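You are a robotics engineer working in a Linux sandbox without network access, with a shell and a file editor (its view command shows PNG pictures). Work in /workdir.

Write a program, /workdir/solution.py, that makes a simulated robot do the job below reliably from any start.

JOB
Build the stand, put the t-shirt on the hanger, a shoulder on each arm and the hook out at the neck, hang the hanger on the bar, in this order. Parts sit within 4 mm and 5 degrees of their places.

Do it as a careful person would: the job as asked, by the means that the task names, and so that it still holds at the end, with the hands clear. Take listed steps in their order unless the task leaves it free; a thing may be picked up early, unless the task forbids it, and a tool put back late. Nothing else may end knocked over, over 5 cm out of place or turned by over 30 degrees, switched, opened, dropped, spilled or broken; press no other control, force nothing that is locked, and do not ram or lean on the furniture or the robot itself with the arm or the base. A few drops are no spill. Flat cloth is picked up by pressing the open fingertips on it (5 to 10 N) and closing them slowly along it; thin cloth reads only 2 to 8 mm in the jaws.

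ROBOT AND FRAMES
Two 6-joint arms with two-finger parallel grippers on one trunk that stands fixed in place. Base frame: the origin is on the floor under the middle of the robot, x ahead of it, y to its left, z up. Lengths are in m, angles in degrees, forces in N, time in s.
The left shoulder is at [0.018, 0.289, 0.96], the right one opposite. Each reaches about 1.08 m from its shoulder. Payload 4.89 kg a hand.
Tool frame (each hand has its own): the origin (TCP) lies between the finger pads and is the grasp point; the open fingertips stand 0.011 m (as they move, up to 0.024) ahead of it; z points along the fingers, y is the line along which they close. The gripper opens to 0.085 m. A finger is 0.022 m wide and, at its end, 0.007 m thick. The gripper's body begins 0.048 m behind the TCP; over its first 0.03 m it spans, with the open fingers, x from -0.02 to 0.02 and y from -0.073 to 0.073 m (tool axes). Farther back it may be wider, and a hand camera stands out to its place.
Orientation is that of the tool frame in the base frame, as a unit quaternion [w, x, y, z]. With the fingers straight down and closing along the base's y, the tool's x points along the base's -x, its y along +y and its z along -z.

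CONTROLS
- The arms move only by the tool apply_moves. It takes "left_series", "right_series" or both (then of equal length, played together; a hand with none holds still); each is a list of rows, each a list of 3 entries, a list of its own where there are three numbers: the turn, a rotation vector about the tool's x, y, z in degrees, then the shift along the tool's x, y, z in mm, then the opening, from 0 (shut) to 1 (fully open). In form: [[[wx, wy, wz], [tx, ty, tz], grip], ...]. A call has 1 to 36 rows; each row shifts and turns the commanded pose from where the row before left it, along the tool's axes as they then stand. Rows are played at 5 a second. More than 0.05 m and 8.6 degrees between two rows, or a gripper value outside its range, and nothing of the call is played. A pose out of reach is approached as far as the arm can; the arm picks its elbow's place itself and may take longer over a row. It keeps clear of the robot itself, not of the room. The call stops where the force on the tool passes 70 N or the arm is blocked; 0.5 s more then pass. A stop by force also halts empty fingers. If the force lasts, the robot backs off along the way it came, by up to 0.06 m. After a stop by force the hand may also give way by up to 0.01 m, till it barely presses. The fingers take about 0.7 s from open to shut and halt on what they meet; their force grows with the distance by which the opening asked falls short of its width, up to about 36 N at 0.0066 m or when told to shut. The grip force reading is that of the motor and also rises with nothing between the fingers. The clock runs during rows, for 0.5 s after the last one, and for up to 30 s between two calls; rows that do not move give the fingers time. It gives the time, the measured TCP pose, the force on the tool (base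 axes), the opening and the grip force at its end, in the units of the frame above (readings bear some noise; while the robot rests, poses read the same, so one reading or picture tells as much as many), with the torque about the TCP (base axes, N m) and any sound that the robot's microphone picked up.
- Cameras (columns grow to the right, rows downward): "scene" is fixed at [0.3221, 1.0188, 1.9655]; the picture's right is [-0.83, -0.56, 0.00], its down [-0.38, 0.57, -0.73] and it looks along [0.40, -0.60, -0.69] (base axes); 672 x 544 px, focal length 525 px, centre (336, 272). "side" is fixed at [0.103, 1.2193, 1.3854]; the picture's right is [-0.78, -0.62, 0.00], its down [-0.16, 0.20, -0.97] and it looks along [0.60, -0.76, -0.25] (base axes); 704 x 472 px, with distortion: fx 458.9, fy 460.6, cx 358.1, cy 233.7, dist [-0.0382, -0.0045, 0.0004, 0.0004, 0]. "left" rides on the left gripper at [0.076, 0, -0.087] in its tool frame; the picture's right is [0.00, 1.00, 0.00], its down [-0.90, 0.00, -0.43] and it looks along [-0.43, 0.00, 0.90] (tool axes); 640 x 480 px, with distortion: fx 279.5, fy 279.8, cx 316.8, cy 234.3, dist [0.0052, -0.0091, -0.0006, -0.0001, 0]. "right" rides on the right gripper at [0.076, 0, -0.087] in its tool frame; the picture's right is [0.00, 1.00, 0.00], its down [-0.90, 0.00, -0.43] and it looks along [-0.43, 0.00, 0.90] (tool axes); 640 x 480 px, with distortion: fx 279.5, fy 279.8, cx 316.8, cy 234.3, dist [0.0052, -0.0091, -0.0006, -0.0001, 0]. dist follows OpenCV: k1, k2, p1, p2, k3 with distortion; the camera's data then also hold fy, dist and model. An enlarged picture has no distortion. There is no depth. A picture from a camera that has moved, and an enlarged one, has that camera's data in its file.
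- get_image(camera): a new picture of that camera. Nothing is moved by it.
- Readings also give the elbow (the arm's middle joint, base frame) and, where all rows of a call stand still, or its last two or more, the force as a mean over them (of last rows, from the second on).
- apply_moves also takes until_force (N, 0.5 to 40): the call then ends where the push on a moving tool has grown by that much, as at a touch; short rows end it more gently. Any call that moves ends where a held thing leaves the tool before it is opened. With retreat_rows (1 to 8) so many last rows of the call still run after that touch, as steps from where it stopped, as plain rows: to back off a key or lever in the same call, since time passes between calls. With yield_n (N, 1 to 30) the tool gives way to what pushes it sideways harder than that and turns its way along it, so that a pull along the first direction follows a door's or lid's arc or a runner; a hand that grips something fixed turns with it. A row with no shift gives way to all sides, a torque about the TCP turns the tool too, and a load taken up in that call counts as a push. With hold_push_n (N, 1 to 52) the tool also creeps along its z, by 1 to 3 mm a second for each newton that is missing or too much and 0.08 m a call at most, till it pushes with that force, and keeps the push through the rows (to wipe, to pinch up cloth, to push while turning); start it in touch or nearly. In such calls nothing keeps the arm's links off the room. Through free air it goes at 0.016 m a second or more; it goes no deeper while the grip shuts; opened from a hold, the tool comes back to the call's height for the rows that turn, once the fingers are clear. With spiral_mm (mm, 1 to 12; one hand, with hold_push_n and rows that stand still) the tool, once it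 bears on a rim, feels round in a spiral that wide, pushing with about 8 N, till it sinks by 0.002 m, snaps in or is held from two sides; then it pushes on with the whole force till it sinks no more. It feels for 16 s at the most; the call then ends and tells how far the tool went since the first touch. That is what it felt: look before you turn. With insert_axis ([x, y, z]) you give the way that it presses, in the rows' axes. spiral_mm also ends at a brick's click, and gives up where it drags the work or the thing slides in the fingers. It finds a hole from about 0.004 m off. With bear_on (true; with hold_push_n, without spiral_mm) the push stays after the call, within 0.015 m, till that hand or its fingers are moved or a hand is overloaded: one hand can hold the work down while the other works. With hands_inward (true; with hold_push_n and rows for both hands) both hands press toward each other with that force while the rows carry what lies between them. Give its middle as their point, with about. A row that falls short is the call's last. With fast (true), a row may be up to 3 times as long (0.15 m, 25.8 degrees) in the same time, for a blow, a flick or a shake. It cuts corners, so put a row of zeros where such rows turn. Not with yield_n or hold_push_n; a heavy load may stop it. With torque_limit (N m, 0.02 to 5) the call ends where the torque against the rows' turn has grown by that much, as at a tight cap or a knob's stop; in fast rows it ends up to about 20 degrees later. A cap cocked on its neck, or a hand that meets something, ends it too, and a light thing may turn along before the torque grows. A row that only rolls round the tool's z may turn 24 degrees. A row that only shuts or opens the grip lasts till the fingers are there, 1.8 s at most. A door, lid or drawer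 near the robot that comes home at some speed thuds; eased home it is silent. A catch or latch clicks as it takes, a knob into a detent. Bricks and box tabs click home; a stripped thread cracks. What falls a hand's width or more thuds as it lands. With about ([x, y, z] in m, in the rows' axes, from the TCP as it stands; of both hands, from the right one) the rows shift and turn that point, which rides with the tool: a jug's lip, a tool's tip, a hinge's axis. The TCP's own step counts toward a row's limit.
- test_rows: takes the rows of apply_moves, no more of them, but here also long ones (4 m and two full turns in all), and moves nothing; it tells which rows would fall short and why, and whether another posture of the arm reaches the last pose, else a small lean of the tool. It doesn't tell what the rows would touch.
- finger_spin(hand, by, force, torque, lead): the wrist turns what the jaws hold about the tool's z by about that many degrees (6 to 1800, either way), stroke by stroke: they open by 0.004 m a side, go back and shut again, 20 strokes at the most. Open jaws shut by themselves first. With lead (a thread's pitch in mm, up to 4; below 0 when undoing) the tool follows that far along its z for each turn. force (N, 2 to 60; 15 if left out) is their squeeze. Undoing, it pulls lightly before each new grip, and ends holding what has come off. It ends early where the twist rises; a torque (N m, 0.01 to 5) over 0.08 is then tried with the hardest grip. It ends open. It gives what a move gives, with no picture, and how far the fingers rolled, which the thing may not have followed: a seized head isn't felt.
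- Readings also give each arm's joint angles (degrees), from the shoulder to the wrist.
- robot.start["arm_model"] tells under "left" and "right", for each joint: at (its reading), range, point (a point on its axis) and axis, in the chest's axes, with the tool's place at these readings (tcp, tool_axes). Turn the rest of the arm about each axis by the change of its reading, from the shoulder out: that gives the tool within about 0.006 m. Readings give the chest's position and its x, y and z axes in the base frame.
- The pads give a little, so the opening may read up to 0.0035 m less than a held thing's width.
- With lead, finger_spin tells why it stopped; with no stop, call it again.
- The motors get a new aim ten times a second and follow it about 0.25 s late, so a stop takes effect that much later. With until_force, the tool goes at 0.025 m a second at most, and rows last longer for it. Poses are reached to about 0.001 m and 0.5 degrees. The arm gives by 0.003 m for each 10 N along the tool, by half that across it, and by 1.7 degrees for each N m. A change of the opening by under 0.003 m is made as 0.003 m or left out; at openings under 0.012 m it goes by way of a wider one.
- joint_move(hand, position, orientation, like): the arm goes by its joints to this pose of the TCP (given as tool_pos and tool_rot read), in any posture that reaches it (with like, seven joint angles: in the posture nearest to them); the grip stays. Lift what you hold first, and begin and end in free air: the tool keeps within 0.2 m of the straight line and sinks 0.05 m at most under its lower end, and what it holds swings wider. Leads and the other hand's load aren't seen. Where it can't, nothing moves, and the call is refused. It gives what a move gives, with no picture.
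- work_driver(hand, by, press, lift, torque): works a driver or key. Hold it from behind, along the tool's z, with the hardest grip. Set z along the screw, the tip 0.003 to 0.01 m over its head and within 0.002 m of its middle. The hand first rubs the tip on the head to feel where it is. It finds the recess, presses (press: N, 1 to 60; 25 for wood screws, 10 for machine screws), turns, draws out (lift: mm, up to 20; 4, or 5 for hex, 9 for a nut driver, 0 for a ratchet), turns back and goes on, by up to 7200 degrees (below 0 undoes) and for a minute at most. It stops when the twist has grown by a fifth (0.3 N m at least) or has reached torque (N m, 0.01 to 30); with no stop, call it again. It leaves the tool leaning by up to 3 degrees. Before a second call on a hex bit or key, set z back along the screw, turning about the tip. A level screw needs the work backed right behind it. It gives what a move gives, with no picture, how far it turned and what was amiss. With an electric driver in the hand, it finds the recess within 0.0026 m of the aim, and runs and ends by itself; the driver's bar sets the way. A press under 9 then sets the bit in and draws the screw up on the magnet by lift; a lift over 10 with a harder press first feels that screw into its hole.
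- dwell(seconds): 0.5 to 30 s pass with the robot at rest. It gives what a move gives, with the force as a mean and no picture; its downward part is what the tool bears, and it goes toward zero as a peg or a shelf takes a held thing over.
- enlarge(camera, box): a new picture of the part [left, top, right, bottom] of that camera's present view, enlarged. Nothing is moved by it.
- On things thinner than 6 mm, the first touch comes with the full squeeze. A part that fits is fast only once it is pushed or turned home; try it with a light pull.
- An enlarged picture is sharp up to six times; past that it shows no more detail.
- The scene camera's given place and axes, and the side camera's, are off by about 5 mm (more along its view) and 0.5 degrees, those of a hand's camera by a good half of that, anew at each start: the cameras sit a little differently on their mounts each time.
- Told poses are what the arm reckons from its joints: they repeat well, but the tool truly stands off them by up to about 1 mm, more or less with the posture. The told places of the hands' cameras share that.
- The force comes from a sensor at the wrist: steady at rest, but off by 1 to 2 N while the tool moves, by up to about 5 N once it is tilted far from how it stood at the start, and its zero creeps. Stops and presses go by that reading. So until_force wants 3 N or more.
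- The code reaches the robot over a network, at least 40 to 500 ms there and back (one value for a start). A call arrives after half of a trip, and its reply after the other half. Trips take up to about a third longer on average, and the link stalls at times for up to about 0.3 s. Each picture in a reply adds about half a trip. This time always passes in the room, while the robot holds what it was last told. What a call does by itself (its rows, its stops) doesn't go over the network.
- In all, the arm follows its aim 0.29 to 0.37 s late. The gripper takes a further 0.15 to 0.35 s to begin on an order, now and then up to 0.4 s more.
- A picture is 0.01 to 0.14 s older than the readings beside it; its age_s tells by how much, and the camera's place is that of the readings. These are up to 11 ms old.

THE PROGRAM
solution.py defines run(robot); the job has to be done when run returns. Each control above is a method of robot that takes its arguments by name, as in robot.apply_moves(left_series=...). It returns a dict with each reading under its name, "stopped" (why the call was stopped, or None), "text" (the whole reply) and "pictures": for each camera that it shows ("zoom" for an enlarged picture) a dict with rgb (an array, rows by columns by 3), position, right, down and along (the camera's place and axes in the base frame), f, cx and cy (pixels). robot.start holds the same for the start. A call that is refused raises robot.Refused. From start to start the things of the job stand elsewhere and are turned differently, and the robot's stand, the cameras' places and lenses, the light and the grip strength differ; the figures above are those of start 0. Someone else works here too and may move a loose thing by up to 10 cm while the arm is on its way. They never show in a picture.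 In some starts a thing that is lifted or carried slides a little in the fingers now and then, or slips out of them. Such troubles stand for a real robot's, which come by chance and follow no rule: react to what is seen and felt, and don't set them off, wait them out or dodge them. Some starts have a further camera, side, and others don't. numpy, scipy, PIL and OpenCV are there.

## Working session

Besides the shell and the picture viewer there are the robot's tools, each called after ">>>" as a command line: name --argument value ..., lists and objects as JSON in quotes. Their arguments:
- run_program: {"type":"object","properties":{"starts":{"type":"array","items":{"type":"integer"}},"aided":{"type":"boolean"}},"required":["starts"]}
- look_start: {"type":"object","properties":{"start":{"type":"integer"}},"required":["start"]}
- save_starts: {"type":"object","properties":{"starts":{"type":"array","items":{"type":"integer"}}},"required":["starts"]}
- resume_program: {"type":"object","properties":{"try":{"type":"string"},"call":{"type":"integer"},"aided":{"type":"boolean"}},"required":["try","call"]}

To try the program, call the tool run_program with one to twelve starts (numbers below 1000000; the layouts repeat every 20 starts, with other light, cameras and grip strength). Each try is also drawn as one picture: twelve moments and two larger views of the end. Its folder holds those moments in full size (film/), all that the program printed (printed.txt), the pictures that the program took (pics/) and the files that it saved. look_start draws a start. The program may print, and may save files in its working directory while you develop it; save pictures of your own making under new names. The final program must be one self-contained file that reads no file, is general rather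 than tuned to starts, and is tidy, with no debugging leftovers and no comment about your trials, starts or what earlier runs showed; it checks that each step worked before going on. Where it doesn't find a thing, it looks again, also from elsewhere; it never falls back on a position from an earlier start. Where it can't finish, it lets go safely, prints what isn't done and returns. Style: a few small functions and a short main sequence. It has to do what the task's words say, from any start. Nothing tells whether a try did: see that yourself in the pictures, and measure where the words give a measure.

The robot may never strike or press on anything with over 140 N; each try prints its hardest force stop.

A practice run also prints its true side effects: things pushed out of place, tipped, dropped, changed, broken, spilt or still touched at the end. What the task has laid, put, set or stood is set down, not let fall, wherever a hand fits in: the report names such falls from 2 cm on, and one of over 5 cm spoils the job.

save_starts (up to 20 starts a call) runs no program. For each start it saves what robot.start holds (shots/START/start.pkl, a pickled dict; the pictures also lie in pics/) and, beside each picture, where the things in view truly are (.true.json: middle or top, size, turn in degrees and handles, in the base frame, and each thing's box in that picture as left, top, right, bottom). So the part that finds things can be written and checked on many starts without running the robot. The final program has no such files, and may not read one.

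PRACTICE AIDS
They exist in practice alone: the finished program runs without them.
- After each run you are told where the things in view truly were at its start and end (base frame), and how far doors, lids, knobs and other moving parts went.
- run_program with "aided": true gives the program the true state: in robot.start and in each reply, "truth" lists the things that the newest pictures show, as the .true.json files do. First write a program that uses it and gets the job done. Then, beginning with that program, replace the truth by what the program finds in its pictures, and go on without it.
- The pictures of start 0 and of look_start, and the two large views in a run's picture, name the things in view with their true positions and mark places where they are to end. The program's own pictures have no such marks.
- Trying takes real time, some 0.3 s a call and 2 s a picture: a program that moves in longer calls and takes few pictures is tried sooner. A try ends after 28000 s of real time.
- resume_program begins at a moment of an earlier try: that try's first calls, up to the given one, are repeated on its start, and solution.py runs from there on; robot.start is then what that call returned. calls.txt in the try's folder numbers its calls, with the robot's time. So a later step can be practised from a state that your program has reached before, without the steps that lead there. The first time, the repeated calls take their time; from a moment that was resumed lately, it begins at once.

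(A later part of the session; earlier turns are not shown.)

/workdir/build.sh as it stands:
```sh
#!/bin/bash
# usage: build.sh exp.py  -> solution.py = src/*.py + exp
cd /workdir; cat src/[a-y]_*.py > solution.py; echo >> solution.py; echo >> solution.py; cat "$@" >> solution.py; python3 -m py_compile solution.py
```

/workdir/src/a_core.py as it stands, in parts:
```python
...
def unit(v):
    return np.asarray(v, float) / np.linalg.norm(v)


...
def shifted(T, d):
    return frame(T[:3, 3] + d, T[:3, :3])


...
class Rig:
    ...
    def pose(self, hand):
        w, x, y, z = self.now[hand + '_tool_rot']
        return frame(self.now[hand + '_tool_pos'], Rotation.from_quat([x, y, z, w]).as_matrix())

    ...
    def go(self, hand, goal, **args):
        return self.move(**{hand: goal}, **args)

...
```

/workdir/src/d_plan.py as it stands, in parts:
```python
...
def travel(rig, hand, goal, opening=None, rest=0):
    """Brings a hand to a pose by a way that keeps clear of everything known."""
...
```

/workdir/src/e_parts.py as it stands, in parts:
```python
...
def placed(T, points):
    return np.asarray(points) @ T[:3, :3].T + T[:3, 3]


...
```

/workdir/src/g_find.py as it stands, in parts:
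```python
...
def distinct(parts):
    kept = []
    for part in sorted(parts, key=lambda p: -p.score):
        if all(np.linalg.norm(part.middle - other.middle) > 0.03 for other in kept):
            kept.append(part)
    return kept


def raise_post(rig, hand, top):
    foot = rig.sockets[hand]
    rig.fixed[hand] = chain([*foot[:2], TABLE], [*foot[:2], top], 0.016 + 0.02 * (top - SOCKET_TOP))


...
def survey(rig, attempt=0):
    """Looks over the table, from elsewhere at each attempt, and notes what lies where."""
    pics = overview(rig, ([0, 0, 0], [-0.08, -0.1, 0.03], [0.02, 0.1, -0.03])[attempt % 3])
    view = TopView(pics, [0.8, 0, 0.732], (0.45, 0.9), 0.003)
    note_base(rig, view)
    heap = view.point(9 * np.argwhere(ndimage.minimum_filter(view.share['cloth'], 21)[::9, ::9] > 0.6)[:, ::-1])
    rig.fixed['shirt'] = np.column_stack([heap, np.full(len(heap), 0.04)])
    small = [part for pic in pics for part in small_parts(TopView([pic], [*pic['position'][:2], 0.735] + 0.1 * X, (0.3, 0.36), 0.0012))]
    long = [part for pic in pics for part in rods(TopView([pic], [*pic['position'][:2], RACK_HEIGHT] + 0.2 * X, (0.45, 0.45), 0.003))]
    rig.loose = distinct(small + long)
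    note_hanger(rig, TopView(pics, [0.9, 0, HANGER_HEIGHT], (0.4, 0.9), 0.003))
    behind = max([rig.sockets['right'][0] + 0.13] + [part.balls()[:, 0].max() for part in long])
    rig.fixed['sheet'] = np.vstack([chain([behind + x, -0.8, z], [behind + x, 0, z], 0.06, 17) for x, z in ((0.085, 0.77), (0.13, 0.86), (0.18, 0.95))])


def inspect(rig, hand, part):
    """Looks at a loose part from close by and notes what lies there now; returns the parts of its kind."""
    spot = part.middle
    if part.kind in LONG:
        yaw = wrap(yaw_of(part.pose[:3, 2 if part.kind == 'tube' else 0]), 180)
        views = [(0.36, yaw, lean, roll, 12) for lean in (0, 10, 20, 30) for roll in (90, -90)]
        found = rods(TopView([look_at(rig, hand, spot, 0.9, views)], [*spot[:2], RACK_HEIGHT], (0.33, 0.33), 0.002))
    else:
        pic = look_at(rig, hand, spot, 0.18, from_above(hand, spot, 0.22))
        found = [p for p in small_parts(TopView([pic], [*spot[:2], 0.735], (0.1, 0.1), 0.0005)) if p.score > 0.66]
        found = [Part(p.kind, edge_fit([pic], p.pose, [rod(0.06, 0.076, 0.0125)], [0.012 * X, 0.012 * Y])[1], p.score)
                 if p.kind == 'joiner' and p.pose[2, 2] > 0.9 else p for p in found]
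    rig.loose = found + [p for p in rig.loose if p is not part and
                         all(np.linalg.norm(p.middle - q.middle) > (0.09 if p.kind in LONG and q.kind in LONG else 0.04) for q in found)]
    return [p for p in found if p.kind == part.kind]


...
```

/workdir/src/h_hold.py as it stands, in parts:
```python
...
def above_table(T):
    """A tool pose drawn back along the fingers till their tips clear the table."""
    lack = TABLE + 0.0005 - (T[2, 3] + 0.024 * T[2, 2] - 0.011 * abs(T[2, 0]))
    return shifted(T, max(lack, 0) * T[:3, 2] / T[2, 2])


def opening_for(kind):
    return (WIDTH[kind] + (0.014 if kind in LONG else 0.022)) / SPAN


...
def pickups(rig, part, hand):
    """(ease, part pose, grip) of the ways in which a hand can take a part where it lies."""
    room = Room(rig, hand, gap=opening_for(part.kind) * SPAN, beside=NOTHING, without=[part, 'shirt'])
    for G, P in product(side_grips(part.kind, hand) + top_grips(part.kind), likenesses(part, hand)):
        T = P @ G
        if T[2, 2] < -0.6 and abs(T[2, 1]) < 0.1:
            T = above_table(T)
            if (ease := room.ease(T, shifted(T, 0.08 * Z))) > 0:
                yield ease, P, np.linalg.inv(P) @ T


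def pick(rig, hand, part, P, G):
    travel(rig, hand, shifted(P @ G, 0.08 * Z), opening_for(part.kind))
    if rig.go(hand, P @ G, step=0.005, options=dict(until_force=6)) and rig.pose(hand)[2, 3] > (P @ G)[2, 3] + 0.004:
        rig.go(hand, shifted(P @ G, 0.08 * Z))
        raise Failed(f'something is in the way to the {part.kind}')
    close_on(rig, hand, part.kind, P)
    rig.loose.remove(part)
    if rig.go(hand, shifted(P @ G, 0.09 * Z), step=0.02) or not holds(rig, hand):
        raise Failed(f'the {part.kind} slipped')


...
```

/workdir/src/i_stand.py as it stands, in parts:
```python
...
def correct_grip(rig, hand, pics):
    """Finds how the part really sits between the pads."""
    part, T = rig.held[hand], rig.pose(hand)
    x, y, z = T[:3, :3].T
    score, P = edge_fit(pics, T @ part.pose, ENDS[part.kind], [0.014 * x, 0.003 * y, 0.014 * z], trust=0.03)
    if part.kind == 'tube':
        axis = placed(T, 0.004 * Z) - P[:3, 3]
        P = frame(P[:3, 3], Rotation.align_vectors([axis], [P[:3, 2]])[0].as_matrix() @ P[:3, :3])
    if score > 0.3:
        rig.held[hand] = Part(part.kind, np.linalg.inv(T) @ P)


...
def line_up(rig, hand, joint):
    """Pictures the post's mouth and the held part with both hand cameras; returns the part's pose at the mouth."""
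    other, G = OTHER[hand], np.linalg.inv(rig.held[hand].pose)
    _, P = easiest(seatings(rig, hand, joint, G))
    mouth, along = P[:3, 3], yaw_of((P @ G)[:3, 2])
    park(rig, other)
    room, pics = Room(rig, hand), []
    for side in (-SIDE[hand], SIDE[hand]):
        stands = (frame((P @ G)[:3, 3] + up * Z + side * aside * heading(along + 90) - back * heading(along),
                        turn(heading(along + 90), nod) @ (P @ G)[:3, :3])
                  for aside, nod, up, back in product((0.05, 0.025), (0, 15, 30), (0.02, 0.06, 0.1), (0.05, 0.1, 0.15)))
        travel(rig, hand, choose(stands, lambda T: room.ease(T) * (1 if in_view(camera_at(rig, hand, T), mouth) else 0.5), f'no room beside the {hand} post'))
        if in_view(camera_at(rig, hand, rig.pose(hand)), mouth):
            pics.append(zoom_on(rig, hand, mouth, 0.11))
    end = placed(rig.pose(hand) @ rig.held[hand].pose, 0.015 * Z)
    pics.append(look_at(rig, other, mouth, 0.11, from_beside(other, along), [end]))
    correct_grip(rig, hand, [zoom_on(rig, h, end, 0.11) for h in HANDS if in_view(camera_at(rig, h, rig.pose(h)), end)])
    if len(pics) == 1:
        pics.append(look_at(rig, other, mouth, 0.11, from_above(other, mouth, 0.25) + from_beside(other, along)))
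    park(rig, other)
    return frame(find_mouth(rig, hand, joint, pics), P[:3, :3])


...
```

View /tmp/m1.png

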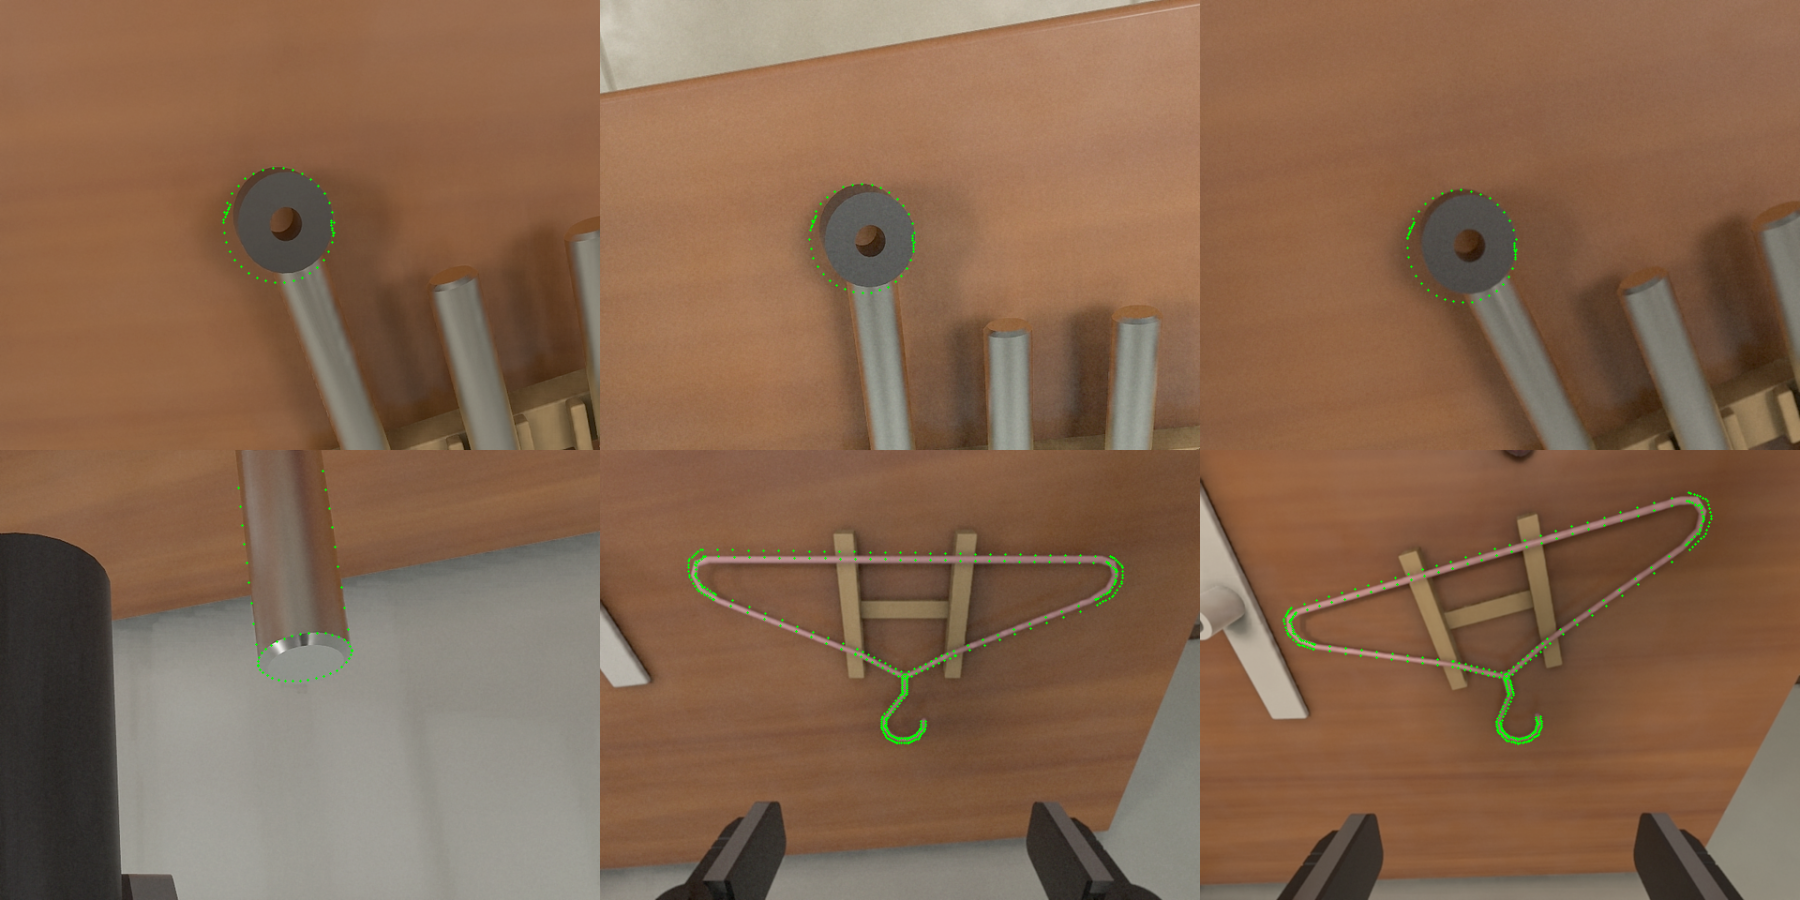

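```bash
cd /workdir && for s in 24 59; do echo "--- $s"; cut -c10-170 runs/021_start$s/log.txt | sed 's/np.float64//g' | head -34; done; for s in 11 16 5 12 18; do tail -4 runs/021_start$s/log.txt | cut -c10-150; done
```

```text
--- 24
 t=47.0] cal [ 2.7015 -3.059  -5.3743] [1.8014 0.1713]
 t=71.0] cal [0.4558 2.2053 5.2227] [-1.7289 -0.3555]
 t=82.0] pick right tube 0.96 err [1, -1, 0] yaw -73.0 tilt 90 myyaw 17
 t=95.4] gap 0.0156
 t=124.0] fit11 n1 0.69 d [-0.5  0.4  0.5] 0.0deg
 t=124.0] grip tube before [0, 1, 0] yaw -26.0 tilt 179 after [0, 1, 1] yaw -26.0 tilt 179
 t=130.1] fit12 n3 0.57 d [ 0.4  1.  -0.9] 0.0deg
 t=130.1] mouth left tube vs truth [ 0.4  1.  -0.9]
 t=146.1] pecks [(1.8), (1.9), (-9.9)]
 t=151.5] home 1.0 F [2.6 0.7 0.5] [ 0.5 -0.4  1. ]
 t=154.8] == left tube [1, 1, 0] yaw -25.0 tilt 180
 t=161.5] pick right tube 0.96 err [0, -1, 0] yaw -73.0 tilt 90 myyaw 17
 t=173.7] gap 0.0156
 t=184.9] fit13 n2 0.61 d [ 1.  -0.6  0.6] 0.0deg
 t=184.9] grip tube before [0, 0, 0] yaw -82.0 tilt 180 after [-2, 0, 1] yaw -82.0 tilt 180
 t=191.0] fit14 n3 0.59 d [ 0.8  0.5 -0.6] 0.0deg
 t=191.0] mouth right tube vs truth [ 0.8  0.5 -0.6]
 t=198.2] pecks [(-9.6)]
 t=203.5] home 1.1 F [ 0.6  0.5 -0.6] [0.  0.1 3.1]
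 t=206.7] == right tube [1, 0, -1] yaw -80.0 tilt 180
 t=214.5] fit15 n1 0.72 d [0. 0. 0.] 0.0deg
 t=214.5] pick left joiner 0.98 err [0, 0, 0] yaw -144.0 tilt 0 myyaw -7
 t=225.7] gap 0.0235
 t=235.8] fit16 n2 0.79 d [-0.6 -1.2  0.2] 0.0deg
 t=235.8] grip joiner before [0, 1, 0] yaw -125.0 tilt 0 after [0, 0, 0] yaw -125.0 tilt 0
 t=242.1] fit17 n3 0.47 d [-0.3 -1.2 -1.6] 0.0deg
 t=242.1] mouth left joiner vs truth [-0.3 -1.2 -1.6]
 t=249.1] pecks [(-10.4)]
 t=253.8] home 0.3 F [1.  0.6 1. ] [0.3 0.1 0.1]
 t=257.1] == left joiner [1, 1, 0] yaw -125.0 tilt 0
 t=263.0] fit18 n1 0.43 d [ 0.2 -1.6  0. ] 0.0deg
 t=263.0] pick right joiner 0.74 err [18, -308, 0] yaw 175.0 tilt 0 myyaw 7
 t=275.1] !! the right hand missed the joiner; trying again
 t=299.6] fit19 n1 0.40 d [ 0.  -1.4  0. ] 0.0deg
--- 59
 t=41.5] cal [-1.6207  0.1603 -0.7057] [-0.1936 -0.4162]
 t=62.6] cal [-3.3045  1.2207  5.8695] [-2.5685  1.0807]
 t=71.7] pick right tube 0.96 err [-1, 1, 0] yaw -107.0 tilt 90 myyaw -17
 t=83.2] gap 0.0156
 t=109.9] fit11 n1 0.67 d [-1.1  1.3  1.7] 0.0deg
 t=109.9] grip tube before [0, -1, -1] yaw -47.0 tilt 180 after [0, -1, 0] yaw -47.0 tilt 180
 t=114.6] fit12 n3 0.49 d [-0.3  0.  -0.8] 0.0deg
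 t=114.6] mouth left tube vs truth [-0.3  0.  -0.8]
 t=120.9] pecks [(-9.5)]
 t=126.1] home 0.5 F [-0.1 -1.8  0.1] [-1.4 -0.2 -0.4]
 t=128.9] == left tube [-1, -1, -1] yaw -47.0 tilt 180
 t=136.6] pick right tube 0.96 err [0, 0, 0] yaw -107.0 tilt 90 myyaw -17
 t=147.8] gap 0.0153
 t=159.1] fit13 n1 0.71 d [0.1 1.2 1.7] 0.0deg
 t=159.1] grip tube before [-1, -1, -1] yaw 151.0 tilt 15 after [0, 0, 0] yaw 151.0 tilt 15
 t=164.6] fit14 n3 0.35 d [ 1.  -1.5 -1. ] 0.0deg
 t=164.6] mouth right tube vs truth [ 1.  -1.5 -1. ]
 t=177.2] pecks [(1.8), (1.8), (-9.7)]
 t=181.6] home 0.8 F [ 0.8 -0.4 -0.1] [ 0.1 -0.6  1.5]
 t=184.3] == right tube [0, -1, -1] yaw 151.0 tilt 0
 t=194.7] fit15 n1 0.75 d [-0.4  0.   0. ] 0.0deg
 t=194.7] fit16 n1 0.28 d [-11.9   6.7   0. ] 0.0deg
 t=194.7] pick left joiner 0.90 err [-2, 0, 0] yaw -12.0 tilt 0 myyaw 8
 t=203.6] gap 0.0249
 t=215.3] fit17 n2 0.85 d [ 0.2 -1.3 -0.3] 0.0deg
 t=215.3] grip joiner before [-1, 0, 0] yaw 20.0 tilt 0 after [-1, -1, 0] yaw 20.0 tilt 0
 t=219.8] fit18 n3 0.58 d [ 0.2  0.  -1.4] 0.0deg
 t=219.8] mouth left joiner vs truth [ 0.2  0.  -1.4]
 t=226.7] pecks [(-9.3)]
 t=231.1] home -0.3 F [ 0.4 -0.9  1.1] [-1.1 -0.4 -1.3]
 t=233.7] == left joiner [-1, -1, 0] yaw 20.0 tilt 0
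 t=239.7] fit19 n1 0.43 d [-0.2 -1.5  0. ] 0.0deg
 t=239.7] pick right joiner 0.79 err [-39, -163, 0] yaw -112.0 tilt 0 myyaw -7
 t=250.7] !! the right hand missed the joiner; trying again
 t=78.0] hanger seen [(0.5357683300971985, array([ 0.0059, -0.0034,  0.    ]), 1.0000000000000002)]
 t=81.3] fit11 n1 0.76 d [-4.7  3.1  0. ] 0.6deg
 t=81.3] pick left hanger 1.00 err [1, 0, 1] yaw -98.0 tilt 90 myyaw 82
 t=91.9] !! something is in the way to the hanger
 t=80.3] hanger seen [(0.670956552028656, array([0.0041, 0.0009, 0.    ]), 1.9999999999999996)]
 t=83.6] fit11 n1 0.70 d [-4.1 -0.2  0. ] 2.3deg
 t=83.6] pick left hanger 1.00 err [0, 1, 1] yaw -101.0 tilt 90 myyaw 79
 t=94.5] !! something is in the way to the hanger
 t=81.0] hanger seen [(0.577740490436554, array([0.0029, 0.0054, 0.    ]), 1.0000000000000002)]
 t=84.1] fit11 n1 0.72 d [-2.  -3.1  0. ] 1.2deg
 t=84.1] pick left hanger 1.00 err [1, 2, 1] yaw -82.0 tilt 90 myyaw 98
 t=95.5] !! something is in the way to the hanger
 t=77.7] hanger seen [(0.8966667056083679, array([0.004 , 0.0017, 0.    ]), 1.0000000000000004)]
 t=81.3] fit11 n1 0.73 d [-2.1 -1.   0. ] 1.1deg
 t=81.3] pick left hanger 1.00 err [2, 1, 1] yaw -88.0 tilt 90 myyaw 92
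 t=92.2] !! something is in the way to the hanger
 t=72.8] hanger seen [(0.5766633152961731, array([ 0.0059, -0.0031,  0.    ]), 0.0)]
 t=75.8] fit11 n1 0.74 d [-5.5  4.1  0. ] 0.6deg
 t=75.8] pick left hanger 1.00 err [0, 1, 1] yaw -81.0 tilt 90 myyaw 98
 t=85.6] !! something is in the way to the hanger
```

```bash
cd /workdir && python3 - <<'EOF'
import re
def sub(f,a,b):
    s=open(f).read(); assert a in s,(f,a); open(f,'w').write(s.replace(a,b))
sub('src/h_hold.py',"0.024 * T[2, 2] - 0.011 * abs(T[2, 0]))","0.024 * T[2, 2] - 0.011 * abs(T[2, 0]) - 0.022 * abs(T[2, 1]))")
sub('src/h_hold.py',"""    travel(rig, hand, shifted(P @ G, 0.08 * Z), opening_for(part.kind))
    if rig.go(hand, P @ G, step=0.005, options=dict(until_force=6)) and rig.pose(hand)[2, 3] > (P @ G)[2, 3] + 0.004:
        rig.go(hand, shifted(P @ G, 0.08 * Z))
""","""    T = P @ G
    above = shifted(T, 0.08 * (Z - T[2, 1] * T[:3, 1]))
    travel(rig, hand, above, opening_for(part.kind))
    if rig.go(hand, T, step=0.005, options=dict(until_force=6)) and rig.pose(hand)[2, 3] > T[2, 3] + 0.004:
        rig.go(hand, above)
""")
sub('src/h_hold.py',"if rig.go(hand, shifted(P @ G, 0.09 * Z), step=0.02) or not","if rig.go(hand, shifted(T, 0.09 * Z), step=0.02) or not")
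sub('src/g_find.py',"""    rig.loose = distinct(small + long)
""","""    eyes = [placed(part.pose, x * X) for part in long if part.kind == 'bar' for x in (-0.2, 0.2)]
    rig.loose = distinct(long + [p for p in small if p.kind != 'joiner' or all(np.linalg.norm((p.middle - eye)[:2]) > 0.06 for eye in eyes)])
""")
sub('src/g_find.py',"if p.score > 0.66]","if p.score > (0.82 if p.kind == 'joiner' else 0.66)]")
sub('src/i_stand.py',"""    if part.kind == 'tube':
        axis = placed""","""    if len(pics) == 1:
        sight = unit(P[:3, 3] - pics[0]['position'])
        P = shifted(P, sight * (sight @ (T @ part.pose - P)[:3, 3]))
    if part.kind == 'tube':
        axis = placed""")
EOF
grep -h "pick .* joiner" runs/019*/log.txt | cut -c10-90 | sort -k5 | awk '{print $5,$6,$7,$8,$9}' | tr '\n' ';'; ./build.sh exp/dev.py exp/as2.py exp/sh13.py && python3 dev/fake.py 1 4 2>&1 | cut -c1-300
```

```text
0.70 err [4, 0, 0];0.70 err [5, -2, 0];0.92 err [-1, 0, 0];1 ok 144.7 calls 57 cpu 1 haL-124/110 haR-0/90 a0 [25, 34] b0 [25, 12] c0 [25, 4] d0 [25, 8] e0 [25, 23] f0 [31, 31] g0 [44, 35] r 0.490 [41, 35] r 0.520 [39, 35] r 0.550 [36, 35] r 0.562 [35, 35] r 0.574 [34, 35] r 0.586 [32, 35] r 0.598 [31, 35] r 0.610 [29, 35] h [29, 35] i [29, 36] j [17, 39] k 
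4 ok 832.1 calls 315 cpu 5 tuR127/60 tuL187/60 tuR127/60 joL60/40 joR60/40 tuR127/60 tuL187/60 tuR127/60 hoL27/20 RELAY hoR27/20 hoL6/90 hoL27/20 hoR6/90 heR49/15 heL15/90 heL49/15 heR15/90 baR12/0 baL8/90 baR8/90 knL16/90 the left knob may not be home
knR20/75 the right knob may not be home
```

```bash
cd /workdir && python3 - <<'EOF'
def sub(f,a,b):
    s=open(f).read(); assert a in s,(f,a); open(f,'w').write(s.replace(a,b))
sub('src/g_find.py',"""    eyes = [placed(part.pose, x * X) for part in long if part.kind == 'bar' for x in (-0.2, 0.2)]
    rig.loose = distinct(long + [p for p in small if p.kind != 'joiner' or all(np.linalg.norm((p.middle - eye)[:2]) > 0.06 for eye in eyes)])
""","""    rig.loose = distinct(long + [part for part in small if not is_eye(part, long)])
""")
sub('src/g_find.py',"if p.score > (0.82 if p.kind == 'joiner' else 0.66)]","if p.score > 0.66 and not is_eye(p, rig.loose)]")
sub('src/g_find.py',"def raise_post(",'''def is_eye(part, others):
    """Whether what looks like a joiner is one of the bar's dark eyes."""
    eyes = [placed(other.pose, x * X) for other in others if other.kind == 'bar' for x in (-0.2, 0.2)]
    return part.kind == 'joiner' and any(np.linalg.norm((part.middle - eye)[:2]) < 0.06 for eye in eyes)


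def raise_post(''')
EOF
./build.sh exp/dev.py exp/as2.py exp/sh13.py && python3 dev/fake.py 4 2>&1 | cut -c1-100
```

```text
4 ok 832.1 calls 315 cpu 5 tuR127/60 tuL187/60 tuR127/60 joL60/40 joR60/40 tuR127/60 tuL187/60 tuR12
knR20/75 the right knob may not be home
```

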